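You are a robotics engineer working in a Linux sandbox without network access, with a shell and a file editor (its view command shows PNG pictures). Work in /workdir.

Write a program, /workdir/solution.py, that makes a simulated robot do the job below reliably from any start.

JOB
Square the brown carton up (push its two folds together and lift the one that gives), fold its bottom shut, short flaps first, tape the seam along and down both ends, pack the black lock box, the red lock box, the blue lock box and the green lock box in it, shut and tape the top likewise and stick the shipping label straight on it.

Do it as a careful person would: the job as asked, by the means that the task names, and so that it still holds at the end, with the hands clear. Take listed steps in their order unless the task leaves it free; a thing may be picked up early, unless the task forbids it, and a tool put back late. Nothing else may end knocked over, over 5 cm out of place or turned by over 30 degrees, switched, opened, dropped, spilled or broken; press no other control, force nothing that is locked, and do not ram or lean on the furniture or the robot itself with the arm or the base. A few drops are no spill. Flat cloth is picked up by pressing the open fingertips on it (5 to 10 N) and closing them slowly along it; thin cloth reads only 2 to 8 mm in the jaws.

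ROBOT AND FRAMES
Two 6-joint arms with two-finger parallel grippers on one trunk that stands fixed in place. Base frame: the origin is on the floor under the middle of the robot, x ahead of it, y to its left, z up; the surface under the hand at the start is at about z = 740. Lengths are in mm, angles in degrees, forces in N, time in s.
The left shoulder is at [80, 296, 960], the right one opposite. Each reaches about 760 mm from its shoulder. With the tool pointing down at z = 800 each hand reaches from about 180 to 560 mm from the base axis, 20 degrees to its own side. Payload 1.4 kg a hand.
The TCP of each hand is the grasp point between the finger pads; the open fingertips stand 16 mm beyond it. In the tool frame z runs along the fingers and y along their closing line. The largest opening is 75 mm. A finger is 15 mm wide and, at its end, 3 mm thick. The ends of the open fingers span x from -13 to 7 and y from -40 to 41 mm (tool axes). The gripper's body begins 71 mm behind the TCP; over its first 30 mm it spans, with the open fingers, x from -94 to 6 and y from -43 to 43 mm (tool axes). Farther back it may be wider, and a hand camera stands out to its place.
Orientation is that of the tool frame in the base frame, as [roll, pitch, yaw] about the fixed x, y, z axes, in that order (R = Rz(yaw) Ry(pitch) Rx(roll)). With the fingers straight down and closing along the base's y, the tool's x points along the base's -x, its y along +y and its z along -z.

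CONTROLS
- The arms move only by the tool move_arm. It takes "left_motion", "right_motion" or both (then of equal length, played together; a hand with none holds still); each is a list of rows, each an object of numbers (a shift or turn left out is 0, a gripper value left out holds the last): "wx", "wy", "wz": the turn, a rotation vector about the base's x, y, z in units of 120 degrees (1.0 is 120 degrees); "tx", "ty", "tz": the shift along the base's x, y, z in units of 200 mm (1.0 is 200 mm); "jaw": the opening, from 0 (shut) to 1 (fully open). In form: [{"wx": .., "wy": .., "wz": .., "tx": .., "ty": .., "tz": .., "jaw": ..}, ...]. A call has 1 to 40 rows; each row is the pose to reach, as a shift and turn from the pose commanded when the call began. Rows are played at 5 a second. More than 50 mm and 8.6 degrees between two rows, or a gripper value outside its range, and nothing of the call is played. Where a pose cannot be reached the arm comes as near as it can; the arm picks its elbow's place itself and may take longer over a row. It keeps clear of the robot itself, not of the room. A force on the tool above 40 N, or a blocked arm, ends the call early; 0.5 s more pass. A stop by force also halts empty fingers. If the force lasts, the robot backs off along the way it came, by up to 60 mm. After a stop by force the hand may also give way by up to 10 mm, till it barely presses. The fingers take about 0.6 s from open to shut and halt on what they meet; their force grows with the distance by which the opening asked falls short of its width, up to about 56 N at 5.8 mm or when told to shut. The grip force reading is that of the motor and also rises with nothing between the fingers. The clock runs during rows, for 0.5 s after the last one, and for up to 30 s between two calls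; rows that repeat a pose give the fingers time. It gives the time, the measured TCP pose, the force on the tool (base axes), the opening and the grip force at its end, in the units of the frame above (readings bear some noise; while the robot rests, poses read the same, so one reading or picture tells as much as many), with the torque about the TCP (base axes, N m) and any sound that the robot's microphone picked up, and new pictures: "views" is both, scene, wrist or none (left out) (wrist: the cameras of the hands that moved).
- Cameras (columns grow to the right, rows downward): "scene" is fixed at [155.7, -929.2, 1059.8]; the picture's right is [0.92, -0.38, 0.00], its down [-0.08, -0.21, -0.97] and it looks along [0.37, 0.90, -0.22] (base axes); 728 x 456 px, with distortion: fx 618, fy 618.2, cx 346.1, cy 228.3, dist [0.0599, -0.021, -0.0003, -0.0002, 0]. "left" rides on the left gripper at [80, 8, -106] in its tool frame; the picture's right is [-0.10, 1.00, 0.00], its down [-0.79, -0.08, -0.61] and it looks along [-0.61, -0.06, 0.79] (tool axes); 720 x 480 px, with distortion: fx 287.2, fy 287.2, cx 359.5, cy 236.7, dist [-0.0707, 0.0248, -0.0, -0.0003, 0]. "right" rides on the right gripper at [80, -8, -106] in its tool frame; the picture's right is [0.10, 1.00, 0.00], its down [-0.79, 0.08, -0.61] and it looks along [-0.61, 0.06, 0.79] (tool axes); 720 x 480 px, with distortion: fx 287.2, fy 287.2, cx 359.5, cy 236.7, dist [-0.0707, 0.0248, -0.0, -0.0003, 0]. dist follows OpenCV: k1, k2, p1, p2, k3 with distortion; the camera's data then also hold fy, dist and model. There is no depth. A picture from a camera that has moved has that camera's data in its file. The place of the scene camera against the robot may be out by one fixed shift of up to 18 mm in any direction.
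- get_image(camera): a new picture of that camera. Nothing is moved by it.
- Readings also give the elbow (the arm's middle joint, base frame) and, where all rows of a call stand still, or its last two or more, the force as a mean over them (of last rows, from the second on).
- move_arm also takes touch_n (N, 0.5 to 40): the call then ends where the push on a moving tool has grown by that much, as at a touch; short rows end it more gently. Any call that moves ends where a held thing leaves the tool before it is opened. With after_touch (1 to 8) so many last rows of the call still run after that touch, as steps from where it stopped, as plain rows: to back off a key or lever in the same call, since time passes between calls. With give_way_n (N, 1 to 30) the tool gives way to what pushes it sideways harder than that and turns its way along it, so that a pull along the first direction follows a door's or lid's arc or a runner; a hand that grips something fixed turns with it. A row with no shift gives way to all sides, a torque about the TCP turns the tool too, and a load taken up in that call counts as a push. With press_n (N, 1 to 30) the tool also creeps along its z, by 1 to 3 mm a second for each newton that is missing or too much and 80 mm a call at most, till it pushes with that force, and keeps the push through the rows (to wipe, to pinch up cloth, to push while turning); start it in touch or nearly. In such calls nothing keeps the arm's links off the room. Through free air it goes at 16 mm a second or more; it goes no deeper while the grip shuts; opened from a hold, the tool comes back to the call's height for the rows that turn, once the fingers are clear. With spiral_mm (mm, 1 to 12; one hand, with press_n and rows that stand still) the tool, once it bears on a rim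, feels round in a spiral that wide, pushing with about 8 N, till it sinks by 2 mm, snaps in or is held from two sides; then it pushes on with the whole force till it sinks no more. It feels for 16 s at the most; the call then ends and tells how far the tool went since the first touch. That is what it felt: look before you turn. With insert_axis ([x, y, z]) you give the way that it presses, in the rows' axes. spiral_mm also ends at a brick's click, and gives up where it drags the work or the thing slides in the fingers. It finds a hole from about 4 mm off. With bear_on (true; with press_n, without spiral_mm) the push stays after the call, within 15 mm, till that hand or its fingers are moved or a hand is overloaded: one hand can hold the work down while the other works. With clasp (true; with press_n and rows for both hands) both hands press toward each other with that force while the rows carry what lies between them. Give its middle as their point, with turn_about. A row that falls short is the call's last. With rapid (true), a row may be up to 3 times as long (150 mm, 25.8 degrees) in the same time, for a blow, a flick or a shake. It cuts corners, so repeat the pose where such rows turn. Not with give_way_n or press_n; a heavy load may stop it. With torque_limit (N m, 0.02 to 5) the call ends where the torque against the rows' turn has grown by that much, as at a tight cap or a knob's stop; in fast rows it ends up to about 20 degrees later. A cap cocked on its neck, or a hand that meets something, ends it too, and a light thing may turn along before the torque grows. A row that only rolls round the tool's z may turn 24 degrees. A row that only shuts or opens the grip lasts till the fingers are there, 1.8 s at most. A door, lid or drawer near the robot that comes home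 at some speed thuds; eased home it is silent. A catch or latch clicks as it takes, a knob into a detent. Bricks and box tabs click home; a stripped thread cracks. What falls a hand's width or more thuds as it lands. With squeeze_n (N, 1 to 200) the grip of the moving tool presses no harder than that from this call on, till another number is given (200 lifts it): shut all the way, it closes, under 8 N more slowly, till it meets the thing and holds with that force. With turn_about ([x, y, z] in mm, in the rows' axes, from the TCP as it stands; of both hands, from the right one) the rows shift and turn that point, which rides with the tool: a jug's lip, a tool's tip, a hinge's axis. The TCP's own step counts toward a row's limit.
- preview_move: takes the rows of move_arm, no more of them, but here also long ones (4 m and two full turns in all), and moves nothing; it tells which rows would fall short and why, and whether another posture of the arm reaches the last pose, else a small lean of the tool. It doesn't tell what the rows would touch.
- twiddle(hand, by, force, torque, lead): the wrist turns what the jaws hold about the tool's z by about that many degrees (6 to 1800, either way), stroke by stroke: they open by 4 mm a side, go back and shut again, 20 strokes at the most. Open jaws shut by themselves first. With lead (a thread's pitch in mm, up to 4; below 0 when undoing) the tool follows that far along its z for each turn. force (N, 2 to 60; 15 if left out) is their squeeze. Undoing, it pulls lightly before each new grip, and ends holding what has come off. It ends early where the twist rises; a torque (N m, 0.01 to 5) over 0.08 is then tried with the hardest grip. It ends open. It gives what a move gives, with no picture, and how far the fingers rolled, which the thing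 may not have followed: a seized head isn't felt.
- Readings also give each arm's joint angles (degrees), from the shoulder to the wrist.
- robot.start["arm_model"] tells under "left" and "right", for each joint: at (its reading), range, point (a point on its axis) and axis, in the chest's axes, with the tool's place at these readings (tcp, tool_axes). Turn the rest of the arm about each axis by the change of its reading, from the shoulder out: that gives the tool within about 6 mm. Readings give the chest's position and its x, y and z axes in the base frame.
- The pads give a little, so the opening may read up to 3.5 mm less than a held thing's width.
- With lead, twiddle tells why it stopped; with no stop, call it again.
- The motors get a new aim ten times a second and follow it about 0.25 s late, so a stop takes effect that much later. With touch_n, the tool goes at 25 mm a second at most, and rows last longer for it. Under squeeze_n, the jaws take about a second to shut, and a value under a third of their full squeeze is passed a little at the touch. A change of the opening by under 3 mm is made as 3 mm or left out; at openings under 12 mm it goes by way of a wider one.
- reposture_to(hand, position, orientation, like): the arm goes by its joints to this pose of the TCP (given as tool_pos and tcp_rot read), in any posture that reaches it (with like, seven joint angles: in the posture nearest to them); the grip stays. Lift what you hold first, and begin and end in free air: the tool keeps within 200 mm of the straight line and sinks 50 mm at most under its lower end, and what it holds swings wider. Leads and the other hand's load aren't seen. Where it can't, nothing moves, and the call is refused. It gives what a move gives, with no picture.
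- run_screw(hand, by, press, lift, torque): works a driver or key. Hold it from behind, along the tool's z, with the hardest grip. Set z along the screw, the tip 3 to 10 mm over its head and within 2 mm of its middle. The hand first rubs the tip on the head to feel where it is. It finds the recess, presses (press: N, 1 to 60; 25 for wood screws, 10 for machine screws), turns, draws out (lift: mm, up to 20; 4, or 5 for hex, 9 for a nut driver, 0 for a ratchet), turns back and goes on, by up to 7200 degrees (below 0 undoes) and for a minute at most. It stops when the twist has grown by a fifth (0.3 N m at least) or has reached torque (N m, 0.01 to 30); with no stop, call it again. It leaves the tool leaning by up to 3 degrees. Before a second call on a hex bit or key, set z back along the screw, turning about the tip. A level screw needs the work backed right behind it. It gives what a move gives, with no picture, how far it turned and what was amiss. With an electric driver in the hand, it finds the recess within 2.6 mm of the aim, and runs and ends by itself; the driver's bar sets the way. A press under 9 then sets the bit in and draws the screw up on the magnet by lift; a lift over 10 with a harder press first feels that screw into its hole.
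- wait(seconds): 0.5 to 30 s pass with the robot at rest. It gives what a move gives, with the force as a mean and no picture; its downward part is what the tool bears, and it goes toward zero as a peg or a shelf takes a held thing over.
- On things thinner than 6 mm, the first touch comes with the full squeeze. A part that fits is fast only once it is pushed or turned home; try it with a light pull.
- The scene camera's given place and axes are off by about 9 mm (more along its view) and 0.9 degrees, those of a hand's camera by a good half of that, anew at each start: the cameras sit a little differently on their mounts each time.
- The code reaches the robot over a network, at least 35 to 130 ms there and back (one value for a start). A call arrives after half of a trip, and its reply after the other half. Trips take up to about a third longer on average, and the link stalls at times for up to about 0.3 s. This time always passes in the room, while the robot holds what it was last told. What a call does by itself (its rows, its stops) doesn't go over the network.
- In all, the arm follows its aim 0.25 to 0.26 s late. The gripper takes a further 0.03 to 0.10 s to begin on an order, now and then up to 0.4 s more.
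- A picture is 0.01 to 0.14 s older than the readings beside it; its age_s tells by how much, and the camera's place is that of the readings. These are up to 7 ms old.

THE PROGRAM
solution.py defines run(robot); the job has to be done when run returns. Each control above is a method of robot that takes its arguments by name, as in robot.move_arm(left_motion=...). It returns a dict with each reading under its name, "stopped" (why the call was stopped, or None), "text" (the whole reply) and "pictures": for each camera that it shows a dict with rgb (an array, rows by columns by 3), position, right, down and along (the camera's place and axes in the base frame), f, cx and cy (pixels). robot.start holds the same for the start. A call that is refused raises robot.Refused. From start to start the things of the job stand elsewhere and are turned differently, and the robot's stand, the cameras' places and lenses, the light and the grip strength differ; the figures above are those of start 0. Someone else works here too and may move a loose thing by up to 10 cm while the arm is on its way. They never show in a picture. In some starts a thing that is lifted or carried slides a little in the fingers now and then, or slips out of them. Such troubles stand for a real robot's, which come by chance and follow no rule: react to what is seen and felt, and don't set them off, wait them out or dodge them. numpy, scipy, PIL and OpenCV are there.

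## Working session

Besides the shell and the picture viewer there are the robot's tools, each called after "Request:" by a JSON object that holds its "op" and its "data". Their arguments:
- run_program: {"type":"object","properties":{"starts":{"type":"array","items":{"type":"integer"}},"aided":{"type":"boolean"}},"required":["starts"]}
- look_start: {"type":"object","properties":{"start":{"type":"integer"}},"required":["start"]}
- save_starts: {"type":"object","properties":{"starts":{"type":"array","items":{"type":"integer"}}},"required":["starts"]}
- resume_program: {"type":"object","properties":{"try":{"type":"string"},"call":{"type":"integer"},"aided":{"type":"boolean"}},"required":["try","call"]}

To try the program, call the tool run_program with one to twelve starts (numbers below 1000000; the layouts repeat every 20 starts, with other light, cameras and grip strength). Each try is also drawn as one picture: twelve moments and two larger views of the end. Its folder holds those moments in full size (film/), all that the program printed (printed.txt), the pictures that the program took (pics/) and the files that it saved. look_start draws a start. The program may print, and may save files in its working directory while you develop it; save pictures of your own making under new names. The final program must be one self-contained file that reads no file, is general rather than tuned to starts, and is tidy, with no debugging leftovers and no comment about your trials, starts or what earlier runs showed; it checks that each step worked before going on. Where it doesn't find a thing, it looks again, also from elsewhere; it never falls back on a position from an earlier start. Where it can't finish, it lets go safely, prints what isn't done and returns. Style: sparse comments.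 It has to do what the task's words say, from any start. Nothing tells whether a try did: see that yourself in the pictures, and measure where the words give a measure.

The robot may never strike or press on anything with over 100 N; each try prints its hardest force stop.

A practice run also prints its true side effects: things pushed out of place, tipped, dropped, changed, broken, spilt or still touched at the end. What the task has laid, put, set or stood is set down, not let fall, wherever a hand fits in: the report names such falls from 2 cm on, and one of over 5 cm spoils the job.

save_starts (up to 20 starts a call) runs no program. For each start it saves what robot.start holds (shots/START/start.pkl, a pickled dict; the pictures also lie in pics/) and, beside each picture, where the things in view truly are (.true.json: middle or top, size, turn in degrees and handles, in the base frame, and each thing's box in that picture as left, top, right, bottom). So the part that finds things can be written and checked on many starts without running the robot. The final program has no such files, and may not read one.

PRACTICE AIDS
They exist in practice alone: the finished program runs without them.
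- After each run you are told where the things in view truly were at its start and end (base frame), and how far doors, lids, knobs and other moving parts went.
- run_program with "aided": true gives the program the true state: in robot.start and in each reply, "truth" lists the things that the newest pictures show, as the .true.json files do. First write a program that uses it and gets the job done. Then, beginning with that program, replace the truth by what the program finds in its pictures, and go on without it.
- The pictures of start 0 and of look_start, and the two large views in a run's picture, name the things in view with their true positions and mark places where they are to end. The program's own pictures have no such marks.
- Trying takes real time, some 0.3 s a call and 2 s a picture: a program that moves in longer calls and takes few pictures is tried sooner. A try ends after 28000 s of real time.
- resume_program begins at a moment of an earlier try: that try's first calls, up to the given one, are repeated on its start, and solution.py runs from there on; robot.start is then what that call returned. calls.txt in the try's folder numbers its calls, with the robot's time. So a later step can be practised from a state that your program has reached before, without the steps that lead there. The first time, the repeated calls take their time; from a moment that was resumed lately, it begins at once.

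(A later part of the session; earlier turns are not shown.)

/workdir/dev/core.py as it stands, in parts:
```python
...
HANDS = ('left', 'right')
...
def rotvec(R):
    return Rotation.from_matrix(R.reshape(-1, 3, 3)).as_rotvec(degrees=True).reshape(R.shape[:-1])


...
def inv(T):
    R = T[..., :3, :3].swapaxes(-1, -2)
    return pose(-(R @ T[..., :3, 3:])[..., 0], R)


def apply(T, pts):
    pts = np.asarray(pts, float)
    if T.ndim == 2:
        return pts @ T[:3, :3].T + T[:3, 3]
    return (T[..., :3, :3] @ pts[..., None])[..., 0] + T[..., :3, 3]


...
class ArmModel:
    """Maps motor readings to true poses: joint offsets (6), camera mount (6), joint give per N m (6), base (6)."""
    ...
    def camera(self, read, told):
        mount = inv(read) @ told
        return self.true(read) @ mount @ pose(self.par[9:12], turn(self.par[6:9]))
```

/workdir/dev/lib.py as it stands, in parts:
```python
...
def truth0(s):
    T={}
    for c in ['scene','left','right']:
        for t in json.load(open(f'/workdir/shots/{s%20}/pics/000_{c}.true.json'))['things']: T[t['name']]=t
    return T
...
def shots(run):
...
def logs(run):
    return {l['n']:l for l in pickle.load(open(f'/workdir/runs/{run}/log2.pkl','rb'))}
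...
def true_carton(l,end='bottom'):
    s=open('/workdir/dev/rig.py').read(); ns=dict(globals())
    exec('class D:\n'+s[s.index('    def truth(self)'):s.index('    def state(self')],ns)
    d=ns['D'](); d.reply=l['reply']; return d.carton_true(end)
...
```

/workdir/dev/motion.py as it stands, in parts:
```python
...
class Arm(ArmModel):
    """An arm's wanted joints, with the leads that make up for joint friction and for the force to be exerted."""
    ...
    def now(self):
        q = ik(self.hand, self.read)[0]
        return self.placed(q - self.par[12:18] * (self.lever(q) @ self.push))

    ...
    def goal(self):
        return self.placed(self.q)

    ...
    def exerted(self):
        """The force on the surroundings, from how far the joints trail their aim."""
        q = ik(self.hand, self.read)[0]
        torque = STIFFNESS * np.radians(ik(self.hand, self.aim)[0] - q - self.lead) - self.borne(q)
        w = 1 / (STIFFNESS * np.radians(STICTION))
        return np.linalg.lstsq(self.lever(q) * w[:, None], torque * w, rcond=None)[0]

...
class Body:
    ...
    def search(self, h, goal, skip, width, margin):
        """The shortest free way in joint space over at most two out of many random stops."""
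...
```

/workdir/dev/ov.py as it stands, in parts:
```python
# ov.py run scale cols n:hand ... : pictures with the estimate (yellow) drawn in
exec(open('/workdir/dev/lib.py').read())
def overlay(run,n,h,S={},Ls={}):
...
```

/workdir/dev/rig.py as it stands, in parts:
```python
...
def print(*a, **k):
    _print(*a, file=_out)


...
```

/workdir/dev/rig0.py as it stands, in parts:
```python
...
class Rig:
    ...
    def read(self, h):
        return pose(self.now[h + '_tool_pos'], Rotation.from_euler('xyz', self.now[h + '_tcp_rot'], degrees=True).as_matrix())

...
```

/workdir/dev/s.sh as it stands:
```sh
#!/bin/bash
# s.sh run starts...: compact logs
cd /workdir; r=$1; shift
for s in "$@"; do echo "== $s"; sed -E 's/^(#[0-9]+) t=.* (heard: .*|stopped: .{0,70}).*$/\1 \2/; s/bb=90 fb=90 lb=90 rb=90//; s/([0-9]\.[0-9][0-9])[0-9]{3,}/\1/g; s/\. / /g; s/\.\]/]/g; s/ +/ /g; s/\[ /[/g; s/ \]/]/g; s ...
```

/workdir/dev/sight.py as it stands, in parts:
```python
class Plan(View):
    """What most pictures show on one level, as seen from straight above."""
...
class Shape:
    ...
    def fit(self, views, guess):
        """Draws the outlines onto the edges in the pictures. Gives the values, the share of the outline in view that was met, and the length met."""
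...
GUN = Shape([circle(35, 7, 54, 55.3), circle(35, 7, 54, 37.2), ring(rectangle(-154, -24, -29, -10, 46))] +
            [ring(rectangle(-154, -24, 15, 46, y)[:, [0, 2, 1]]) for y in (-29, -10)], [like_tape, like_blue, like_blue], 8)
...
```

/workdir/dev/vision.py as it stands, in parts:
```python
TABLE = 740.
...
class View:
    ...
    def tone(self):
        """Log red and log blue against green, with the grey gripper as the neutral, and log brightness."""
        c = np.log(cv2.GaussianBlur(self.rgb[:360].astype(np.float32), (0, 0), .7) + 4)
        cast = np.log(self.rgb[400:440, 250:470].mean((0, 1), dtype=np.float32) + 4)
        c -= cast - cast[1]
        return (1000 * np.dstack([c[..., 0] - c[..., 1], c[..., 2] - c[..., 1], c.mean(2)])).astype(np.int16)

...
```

View /workdir/start0/pics/000_scene.png

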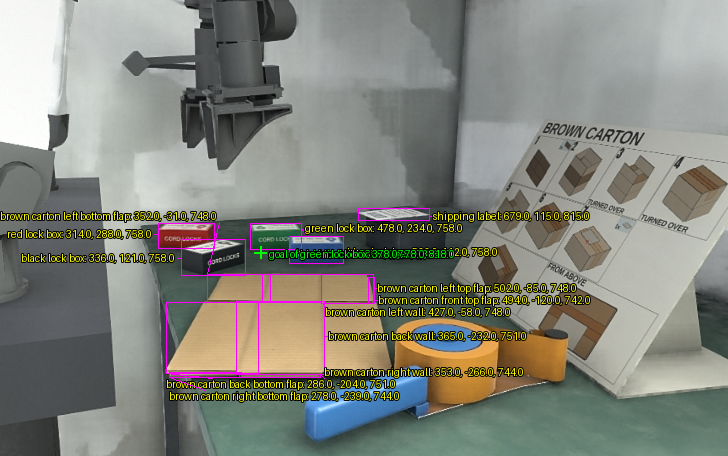

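```bash
cd /workdir; W=230 T=62 dev/s.sh 065 0; G='^    |found' W=200 T=18 dev/s.sh 065 5
```

```text
== 0
work [425 -135 39] 100.0 54.91
square [418.8 -92.2 -18.4] [(15.575, 33)] [(15.0, 136)] 49.825
 found 17 flat [421.4 -93.2 -18.3] [(0.96, 1109)] err [2.1 -1.8 0.9] 
 K [404.7 -133.9 807.2] yaw -21.9 z [-0.93, 0.38, -0.01] rw=57
 K [437 -46.7 792.9] yaw -20.0 z [-0.93, 0.35, 0.04] rw=132
walls [422.4 -101.9 -20.1 -7.3 -5.9 1.7 -13.2 -4.2] 0.86 1347.22 82.8
 K [437.9 -44.8 790.2] yaw -19.9 z [-0.93, 0.35, 0.05] rw=134
walls [426.3 -94.3 -19.9 -1.2 -6.3 0.9 -14.2 -2.6] 0.82 1339.38 89.5
 found 30 carton [423.6 -92.4 818.2] -18.9 shear 0.6 [-1 -2 0 0] [(0.86, 2587)] err [-0.3 0.3 -0.4 1.1]
 K [419.5 -92.4 818.6] yaw -20.8 z [-0.94, 0.35, -0.0] rw=89
stand left (3.8, 0, -45, 90, -20)
 swept {'feeder': 116, 'black': 31, 'blue': 76, 'green': 182, 'red': 190, 'gun roll': 85, 'gun hand': 153, 'gun head': 175}
 found 32 carton [423.1 -92.4 818.2] -19.4 shear -2.4 [-1 -5 -0 -4] [(0.94, 1207)] err [-0.7 0.3 -0.3 0.5]
 K [419.5 -92.3 818.6] yaw -20.7 z [-0.94, 0.35, -0.0] rw=89
 3.0 K [419.8 -129.6 861.1] yaw 37.0 rw=87
 found 40 carton [425.5 -130.6 860.5] 39.0 shear -3.6 [-1 -2 -2 -2] [(0.88, 2856)] err [1.5 -0.8 -0.6 1.2]
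 K [419.2 -129.4 861.1] yaw 37.0 rw=87
move gun [460 -440 60] -50 0 0 30.0
 found 41 gun [469.2 -415.6 14.2] [(0.78, 448), (0.78, 448), (0.13, 90), (0.27, 163), (0.34, 185)] err [0.2 1.1 -0.6] 
 gun 44 21.8 ('err', array([0.3, -0.2, 19.1]), 0.0, 2) F [0.2 -0 0.4]
 gun 45 21.8 ('err', array([-4.1, 1.2, 20.2]), 0.2, 0) F [0.5 0.3 -0.9]
 found 49 gun [458.6 -436 59.3] [(0.75, 524), (0.75, 524), (0.1, 56), (0.12, 90), (0.41, 268)] err [-4.8 4.8 -0.5] 
27.90 {'left': 90, 'right': 270} 0 [40 -15 150 0] [10 30 300 0.5]
 found 50 carton [412 -129 860.5] 39.5 shear -3.2 [-5 16 5 1] [(0.63, 1300), (0.73, 1427), (0.55, 1509), (0.45, 1307), (0.28, 640)] err [-12.4 0.8 -0.7 1.5]
 K [419.5 -129.5 861.2] yaw 37.2 rw=87
36.18 {'left': 90, 'right': 270} 0 [30 0 180 0] [10 30 300 0.5]
 found 51 carton [421.8 -131.8 860.5] 38.5 shear 1.0 [-5 1 1 5] [(0.78, 1986)] err [-2.5 -2 -0.7 0.5]
 K [419.5 -129.5 861.2] yaw 37.2 rw=87
 54 20 [2.5 -3.2 -1.2] [-2.8 3.4 -1.2] K [414.6 -124 861.2] yaw 36.8 lb=29 rb=14 rw=85
 55 35 [2.4 -3 -2.4] [-3.1 3.8 -2] K [415.5 -123.5 861.2] yaw 36.6 lb=40 rb=22 rw=85
 56 50 [2.2 -2.6 -3.2] [-2.9 3.5 -4.1] K [415.8 -122.5 861.2] yaw 36.4 fb=-3 lb=54 rb=37 rw=85
 57 70 [2.5 -3.4 -6.3] [-2.2 3.1 -5.9] K [415.8 -122.3 861.2] yaw 36.5 bb=-3 fb=-4 lb=63 rb=55 rw=85
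 58 90 [1.5 -2.4 -5.5] [-1.2 2.1 -4.6] K [417 -123 861.2] yaw 36.8 lb=86 rb=86 rw=87
 59 105 [0.1 -0.4 -3.3] [-0.8 1.2 -4.7] K [417 -123 861.2] yaw 36.8 lb=107 rb=108 rw=87
 60 118 [-0.7 0.7 -2.6] [-0.3 0.1 -4.6] K [417 -123 861.2] yaw 36.8 lb=119 rb=123 rw=87
 62 free K [416.7 -123 861.2] yaw 36.6 lb=67 rb=70 rw=88
 found 63 carton [422.8 -125.1 860.5] 38.3 shear -3.0 [-2 66 -3 73] [(0.92, 2856)] err [1.6 -1.8 -0.6 1]
 K [416.4 -122.9 861.1] yaw 36.5 lb=67 rb=70 rw=88
40.47 0 [1 80 80 90] [-20 -90 0 -10]
 found 64 carton [422.1 -122.5 860.5] 37.6 shear -2.7 [-3 65 -6 72] [(0.8, 1465)] err [0.9 0.8 -0.6 0.3]
 K [416.4 -122.9 861.1] yaw 36.5 lb=67 rb=70 rw=88
 66 foot [-0 -0.5 -3.4] K [417.2 -123.8 861.3] yaw 35.6 lb=101 rb=99
 69 turned K [417.7 -123.7 861.2] yaw 36.0 bb=51 lb=85 rb=89 rw=87
39.33 [50 -90 40] [30 0 240 0] 2
 73 15 [-2.5 -5.2 -2.8] [4.4 4.3 -2.5] K [423.5 -121.5 861.7] yaw 39.2 bb=51 fb=12 lb=86 rb=89 rw=88
 74 30 [-1.6 -6.1 -2.9] [4 4.3 -3.7] K [429 -116.7 861.2] yaw 41.0 bb=52 fb=17 lb=86 rb=88 rw=88
 75 44 [-4.7 -3.7 -3] [3.8 3.8 -2.8] K [436.7 -111.2 861.1] yaw 42.2 bb=46 fb=13 lb=85 rb=88 rw=88
 76 58 [-5.3 -2.8 -2.7] [3.7 4.2 -4.2] K [443.4 -107.2 861.2] yaw 43.6 bb=39 fb=8 lb=84 rb=88 rw=88
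 77 74 [-3.1 -3.7 -3.1] [2.2 3.3 -3.5] K [448.5 -102.9 862.1] yaw 44.6 bb=29 fb=8 lb=82 rb=87 rw=88
 78 90 [-3.6 -2.1 -2.1] [2.7 3.8 -10] K [452.5 -98.1 861.2] yaw 44.4 bb=29 fb=8 ft=-6 lb=82 rb=87 rw=88
 81 let go K [447.9 -88.1 861.2] yaw 52.3 bb=27 fb=4 lb=81 rb=87 rw=88
 found 81 carton [452.4 -88 860.5] 53.8 shear -0.4 [26 80 83 90] [(0.48, 716), (0.93, 986), (0.7, 619), (0.56, 553), (0.68, 608)] err [0.2 0.1 -0.7 0.6]
 K [447.9 -88.1 861.2] yaw 52.3 bb=27 fb=4 lb=81 rb=87 rw=88
 84 [-0.2 -4.2 -4.6] K [443.7 -92.1 861.2] yaw 54.8 bb=29 fb=5 lb=81 rb=87 rw=88
 85 [-1.5 -3.6 -6.5] K [443.2 -93 861.1] yaw 55.1 bb=50 fb=5 lb=85 rb=88 rw=88
 86 [-0.3 -2.8 -8.1] K [443.2 -93 861.1] yaw 55.1 bb=68 fb=5 lb=88 rb=89 rw=88
 88 held [0.7 -2 -17.4] K [447.8 -86.9 861.2] yaw 54.8 bb=90 bt=6 fb=5 lb=90 rb=90 rw=88
 found 89 carton [448.2 -86.4 860.5] 56.7 shear -2.9 [89 90 90 90] [(0.79, 1153)] err [-3.8 0.4 -0.7 1]
 K [447.8 -86.9 861.2] yaw 54.8 bb=90 bt=6 fb=4 lb=90 rb=90 rw=88
 found 90 gun [462.5 -440.9 59.9] [(0.88, 765)] err [-0.9 -0.1 0.1] 
 gun 93 21.8 ('err', array([-2.5, -2.7, -0.5]), -0.1, 1) F [-0.4 -0.2 0.2]
CPU 54.68
== 5
 found 17 flat [380.5 -88 13.8] [(0.98, 1740)] err None 
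 found 25 flat [443.3 -75.2 11.9] [(0.97, 1956)] err [0.5 0.2 0.4] 
 found 26 flat [444.2 -74.6 11.9] [(0.94, 1161)] err [1.4 0.7 0.4] 
 found 39 carton [443 -71.4 818.2] 10.9 shear 0.1 [1 2 -7 -2] [(0.97, 2399)] err [0 -0.7 -0.5 -0]
 found 41 carton [446.4 -81.8 818.2] 10.9 shear -0.6 [-1 -7 -5 3] [(0.95, 1290)] err [3.4 -11.2 -0.5 0.1]
 found 49 carton [431.2 -119.1 860.5] 39.5 shear -6.2 [-2 -3 -2 -2] [(0.88, 2858)] err [1.6 -0.8 -0.6 2.4]
 found 50 gun [577.8 -454.8 32] [(0.78, 587), (0.78, 653), (0.41, 325), (0.23, 263), (0.39, 273)] err [3.6 8.4 0.5] 
 found 51 gun [578.8 -456.3 31.4] [(0.76, 626), (0.76, 626), (0.75, 621), (0.28, 260), (0.42, 297)] err [4.5 7 -0.1] 
 found 59 gun [574.4 -423.6 50] [(0.68, 584), (0.67, 579), (0.67, 578), (0.27, 263), (0.3, 293)] err [9.3 26.7 -0.6] 
 found 60 carton [429.4 -120.7 860.5] 38.6 shear -0.8 [-4 2 -1 6] [(0.85, 1961)] err [-0.8 -2.3 -0.7 1.2]
FAILED the carton cannot be found
```

```bash
cd /workdir; W=200 T=22 dev/s.sh 065 5; W=200 G='^ ?[0-9]+ [0-9]+ \[|foot|turned' T=22 dev/s.sh 065 8
```

```text
== 5
 3.0 K [427.6 -117.2 861.6] yaw 36.5 rw=85
 found 49 carton [431.2 -119.1 860.5] 39.5 shear -6.2 [-2 -3 -2 -2] [(0.88, 2858)] err [1.6 -0.8 -0.6 2.4]
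 K [426.4 -116.8 861.1] yaw 36.6 rw=85
move gun [540 -420 50] -66 15 0 28.2
 found 50 gun [577.8 -454.8 32] [(0.78, 587), (0.78, 653), (0.41, 325), (0.23, 263), (0.39, 273)] err [3.6 8.4 0.5] 
move gun [560 -440 50] -50 30 0 27.0
 found 51 gun [578.8 -456.3 31.4] [(0.76, 626), (0.76, 626), (0.75, 621), (0.28, 260), (0.42, 297)] err [4.5 7 -0.1] 
 gun 54 21.9 ('err', array([2.1, 8.4, 2.6]), -1.0, 1) F [0.1 -0.2 0.3]
 gun 55 21.9 ('err', array([-4.2, 11.3, 5.7]), -0.2, 1) F [1.2 0 -0.7]
 found 59 gun [574.4 -423.6 50] [(0.68, 584), (0.67, 579), (0.67, 578), (0.27, 263), (0.3, 293)] err [9.3 26.7 -0.6] 
24.55 {'left': 90, 'right': 270} 0 [30 15 180 0] [0 30 300 0.5]
 found 60 carton [429.4 -120.7 860.5] 38.6 shear -0.8 [-4 2 -1 6] [(0.85, 1961)] err [-0.8 -2.3 -0.7 1.2]
 K [427 -117 861.2] yaw 36.9 rw=85
 63 20 [1.9 -3.7 -1.4] [-1.3 2.4 -0.2] K [393.2 -121.5 861.2] yaw 43.1 bb=-5 fb=-5 lb=11 rb=7 rw=50
 64 35 [1.6 -3.4 -3.1] [-0.8 2.5 -2.4] K [403 -117.5 860.8] yaw 37.2 z [-0.03, 0.02, 1.0] bb=-8 fb=-3 lb=6 rb=6 rw=34
 65 50 [1.5 -3.6 -6] [-0.7 2.1 -2.3] K [417.4 -119.1 860.8] yaw 36.8 z [-0.02, 0.03, 1.0] bb=-8 fb=-4 lb=5 rb=6 rw=26
 66 70 [1.7 -4.4 -8.3] [-0.7 1.6 -3.2] K [422.6 -118 860.8] yaw 37.7 z [-0.02, 0.04, 1.0] bb=-12 fb=-4 lb=5 rb=7 rw=20
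 67 90 [1.9 -4.8 -9.7] [-0.2 1.1 -3.5] K [427.2 -125.1 863] yaw 42.1 z [0.02, 0.13, 0.99] bb=-16 fb=-4 lb=5 rb=6 rw=16
 68 105 [1.7 -4.4 -9.9] [0.4 0.4 -6.7] K [429.2 -119.5 862.2] yaw 41.5 z [0.02, 0.13, 0.99] bb=-23 fb=-5 lb=6 rb=5 rw=11
 69 118 [1.2 -3.6 -9.9] [0 0.3 -2.4] K [429.8 -116.9 862.3] yaw 41.8 z [0.04, 0.16, 0.99] bb=-28 bt=-3 fb=-6 lb=7 rb=9 rw=8
 71 free K [422.6 -121.1 935.4] yaw 43.0 z [0.02, 0.12, 0.99] bb=-27 fb=-6 lb=7 rb=3 rw=19
FAILED the carton cannot be found
== 8
 71 20 [3.3 -3.6 -1.4] [-2.6 3.7 -1.8] K [409.5 -124.2 861.2] yaw 38.7 lb=20 rb=20 rw=85
 72 35 [3.7 -3.4 -3.4] [-2.7 3.4 -2.6] K [409.5 -124.2 861.2] yaw 38.7 lb=35 rb=34 rw=85
 73 50 [3.5 -3 -4.2] [-2.4 3 -3.4] K [409.5 -124.2 861.2] yaw 38.7 lb=51 rb=48 rw=85
 74 70 [2.7 -2.1 -4.3] [-1.2 2.4 -4.4] K [410.8 -125 861.2] yaw 38.9 lb=72 rb=65 rw=87
 75 90 [0.5 -0.2 -3.2] [-0.4 1.6 -4.5] K [412 -125 861.2] yaw 38.9 lb=91 rb=86 rw=87
 76 105 [0.2 0.3 -3.2] [0.1 1 -4.7] K [412 -125 861.2] yaw 38.9 lb=107 rb=104 rw=87
 77 118 [0.2 0.5 -3] [0 0.4 -3.6] K [412 -124.5 861.2] yaw 38.9 lb=122 rb=121 rw=87
 83 foot [-0 0 -3.8] K [412.2 -124.7 861.3] yaw 38.3 lb=99 rb=97
 86 turned K [412.8 -125.6 861.2] yaw 38.7 bb=51 lb=85 rb=89 rw=87
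 90 15 [-1.1 -6.3 -3.4] [3.3 4 -0.9] K [419 -123.2 861.2] yaw 43.0 bb=51 fb=12 lb=86 rb=88 rw=88
 91 30 [0.7 -7.6 -4] [4.1 5.2 -5] K [423.1 -119.1 861.2] yaw 44.5 bb=51 fb=16 lb=86 rb=88 rw=88
 92 44 [-0.7 -6.6 -3.7] [3.6 4.7 -3.6] K [429.8 -113.6 861.2] yaw 46.1 bb=45 fb=15 lb=85 rb=88 rw=88
 93 58 [0.5 -7.1 -4.3] [3 4.5 -4] K [435.7 -108.8 861.5] yaw 47.4 bb=39 fb=12 lb=84 rb=88 rw=88
 94 74 [0.6 -6.3 -4.4] [2.6 4.6 -7.1] K [441 -106 862.3] yaw 47.5 bb=29 fb=17 lb=84 rb=86 rw=89
 95 90 [-2.1 -2.7 -2.6] [1.8 4.4 -10.8] K [443.5 -103.7 862.1] yaw 47.3 bb=29 fb=21 lb=83 rb=85 rw=89
```

```bash
cd /workdir/dev; cat > chk.py <<'E'
exec(open('/workdir/dev/lib.py').read())
L=logs(sys.argv[1])
for n in range(int(sys.argv[2]),int(sys.argv[3])+1):
    l=L[n]; K=true_carton(l); K0=l['memo']['carton']; G=l['memo']['gauge']; s=f'{n}'
    for h in HANDS:
        a=Arm(h,np.eye(4)); a.__dict__.update(l['arms'][h])
        s+=f" | {h[0]} err {(a.tip-apply(a.goal,a.point))@K0[:3,:3]} rot {rotvec(a.now[:3,:3]@a.goal[:3,:3].T)@K0[:3,:3]} inK {apply(inv(G@K),a.tip)} F {a.exerted()@K0[:3,:3]}"
    print(s.replace('  ',' ').replace('  ',' '), l['reply']['left_gripper_width'])
E
python3 chk.py 065_start0 66 78
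```

```text
66 | l err [-1.2 -0.6 0.8] rot [-0.1 0.2 0. ] inK [ 75. 65.9 100.1] F [0.1 1.4 0.3] | r err [ 0.3 0.8 -0.9] rot [ 0.1 0.2 -0.3] inK [-8.6 1.9 35.8] F [-0.3 -0.4 -3.4] 2.9
67 | l err [-2.1 -0.4 3. ] rot [-0.5 1.6 -0.3] inK [40.8 64.9 90.7] F [ 0.5 0. -2.8] | r err [ 0.4 1. -1.2] rot [ 0. 0.2 -0.3] inK [-8.5 1.9 35.5] F [-0.5 -0.5 -3. ] 2.9
68 | l err [-2.3 -0.4 2.9] rot [-0.5 1.6 -0.3] inK [40.9 64.7 90.5] F [ 0.6 -0.3 -2.9] | r err [-0.9 0.4 -4. ] rot [ 0.1 0.7 -0.3] inK [ -9.7 1.3 127.6] F [-0.3 -0.3 1.1] 2.9
69 | l err [-2.4 -0.8 2.5] rot [-0.7 1. -0.5] inK [31. 64.6 80.9] F [ 0.4 0.6 -3.1] | r err [-0.3 0.5 -3.7] rot [ 0.2 0.6 -0.4] inK [-10.7 62.1 129. ] F [-0.6 -0.4 0.7] 2.9
70 | l err [-2.4 -0.8 2.4] rot [-0.6 0.9 -0.6] inK [30.8 64.7 80.8] F [ 0.3 0.8 -3. ] | r err [0.1 1.4 1.4] rot [-0.1 -0. -0.2] inK [-94.7 -18.2 143.7] F [-0.4 -0.3 0.9] 2.9
71 | l err [-2.5 -0.7 2.3] rot [-0.6 0.8 -0.6] inK [30.8 64.7 80.7] F [ 0.4 0.5 -3.1] | r err [-2.3 3. -1.4] rot [ 0. 0.5 -0.1] inK [-97.1 -16.7 96. ] F [-0.7 -0.6 2.3] 2.9
72 | l err [-2.5 -0.7 2.3] rot [-0.6 0.8 -0.6] inK [30.8 64.7 80.7] F [ 0.4 0.5 -3.1] | r err [-3.6 1.8 -1.1] rot [0.2 0.3 0.2] inK [-83.1 -17.7 99.8] F [ 0.4 -0.1 -0.2] 2.9
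73 | l err [-1.2 -0.3 2.8] rot [-0.7 0.4 0.1] inK [29.7 65.1 80.8] F [-5.1 -2.6 -2.8] | r err [ 0.7 -3.9 -0.7] rot [-0.3 -0.2 -0.3] inK [-69.9 -17.9 99.2] F [ 6.1 0.7 -2.5] 3.0
74 | l err [3.3 0.9 2.7] rot [-0.7 0.3 1.3] inK [29.2 65.2 81. ] F [-5. -3.8 -2.9] | r err [-1.2 -5. 0.1] rot [-0.9 0. -0.7] inK [-64.6 -17.5 96.1] F [ 5.7 0.9 -3.7] 3.0
75 | l err [10.7 1.2 2.3] rot [-1. -0.5 2.3] inK [32.6 65. 85.7] F [-6. -0.1 -3. ] | r err [-12.1 -2.6 -10.4] rot [-0.4 3. -0.7] inK [-72.9 -12.6 77.7] F [ 5.4 0.7 -2.8] 3.1
76 | l err [15.8 1.7 2.6] rot [-1. -0.8 3.3] inK [36.6 65.1 90.4] F [-5.9 1.1 -2.7] | r err [-19.3 -3.7 -14.2] rot [-0.4 4.8 -1. ] inK [-77.7 -10.8 63.5] F [ 5.5 1.1 -4.2] 3.1
77 | l err [19.9 3. 3. ] rot [-0.8 -1.9 4.1] inK [43.9 65.2 95.2] F [-4.7 -1. -3.1] | r err [-22.4 -4.5 -17.3] rot [-0.7 5.5 -1.3] inK [-79.4 -10.1 44.8] F [ 3.7 1.3 -3.5] 3.1
78 | l err [25.6 4.8 1.7] rot [-0.3 -1.6 4.9] inK [43.6 65.1 95.1] F [-4.1 0.5 -2.1] | r err [-20.3 -3. -2.1] rot [-0.6 4.2 -1. ] inK [-79.4 -10.6 44.7] F [ 4.5 1.4 -10. ] 3.1
```

```bash
cd /workdir/dev; cat t_sv.py; cat > chk.py <<'E'
exec(open('/workdir/dev/lib.py').read())
for run in ('065_start11','065_start19'):
    S=shots(run); L=logs(run); l=L[max(L)]
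    A={h:ArmModel(h) for h in HANDS}
    for h in HANDS: A[h].par=l['arms'][h]['par']
    views=[]
    for (n,h),v in S.items():
        if n<=15:
            v.T=A[v.hand].camera(v.read,v.told); views.append(v)
    plan=Plan(views,TABLE+52)
    t=truth0(int(run[9:]))['blue tape gun']; print(t['centre'],t['yaw'])
    for p in GUN.search([plan],np.array([350,-400,0.]),(350,300),np.arange(-90,90,6),3): print(p,GUN.fit([plan],p))
    cv2.imwrite('/workdir/v/m.png',np.clip(plan.tone[...,[1,2,0]]*[.25,.1,.25]+[128,-350,128],0,255).astype(np.uint8))
E
python3 chk.py
```

```text
exec(open('/workdir/dev/lib.py').read())
import time, resource
for run in sys.argv[1:]:
    V=load_views(f'/workdir/runs/{run}/views.pkl'); S=pickle.load(open(f'/workdir/runs/{run}/seen.pkl','rb'))
    b=job(); t0=time.time(); calibrate(V,b.arms); t1=time.time(); m=b.take_stock(V)
    o=[]
    for n,F,a in [(c+' lock box',B,0) for c,B in b.boxes.items()]+[('shipping label',b.label,0),('brown carton',b.flat,90),('blue tape gun',b.gun,0)]:
        if n in S and F is not None: e=placing(F)-np.r_[S[n]['centre'][:2],S[n]['yaw']+a]; o.append(np.r_[e[:2],wrap(e[2],180)].round())
    print(run,m,*o,f'{t1-t0:.0f} {time.time()-t1:.0f}s',resource.getrusage(0).ru_maxrss//1000,b.on_table(apply(b.flat,[[-114,10,0],[-114,95,0],[0,0,0]])))Traceback (most recent call last):
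  File "/workdir/dev/chk.py", line 11, in <module>
    t=truth0(int(run[9:]))['blue tape gun']; print(t['centre'],t['yaw'])
      ~~~~~~~~~~~~~~~~~~~~^^^^^^^^^^^^^^^^^
KeyError: 'blue tape gun'
```

```bash
cd /workdir/dev; sed -i "s/t=truth0(int(run\[9:\]))\['blue tape gun'\]/t=l['memo']['known']['blue tape gun']/" chk.py; python3 chk.py
```

```text
[119.0, -537.0, 769.0] -17.0
[ 126. -536.  -18.] (array([ 123.3, -534.9,  -17. ]), np.float64(0.7268784388402577), np.float64(790.8437414582004))
[ 158. -576.   78.] (array([ 161.2, -574.1,   82.7]), np.float64(0.5882352941176471), np.float64(640.0))
[ 150. -504.  -84.] (array([ 149.2, -504. ,  -85.7]), np.float64(0.5882352941176471), np.float64(640.0))
[116.0, -532.0, 769.0] -34.0
[ 118. -528.  -42.] (array([ 117.7, -527. ,  -35.4]), np.float64(0.6684960383650496), np.float64(727.3236897411739))
[ 134. -576.   54.] (array([ 135. , -573.8,   53.2]), np.float64(0.5522160068111892), np.float64(600.8110154105739))
[ 158. -400.   48.] (array([ 159. , -401.5,   49.2]), np.float64(0.21426218060756758), np.float64(233.11725250103353))
```

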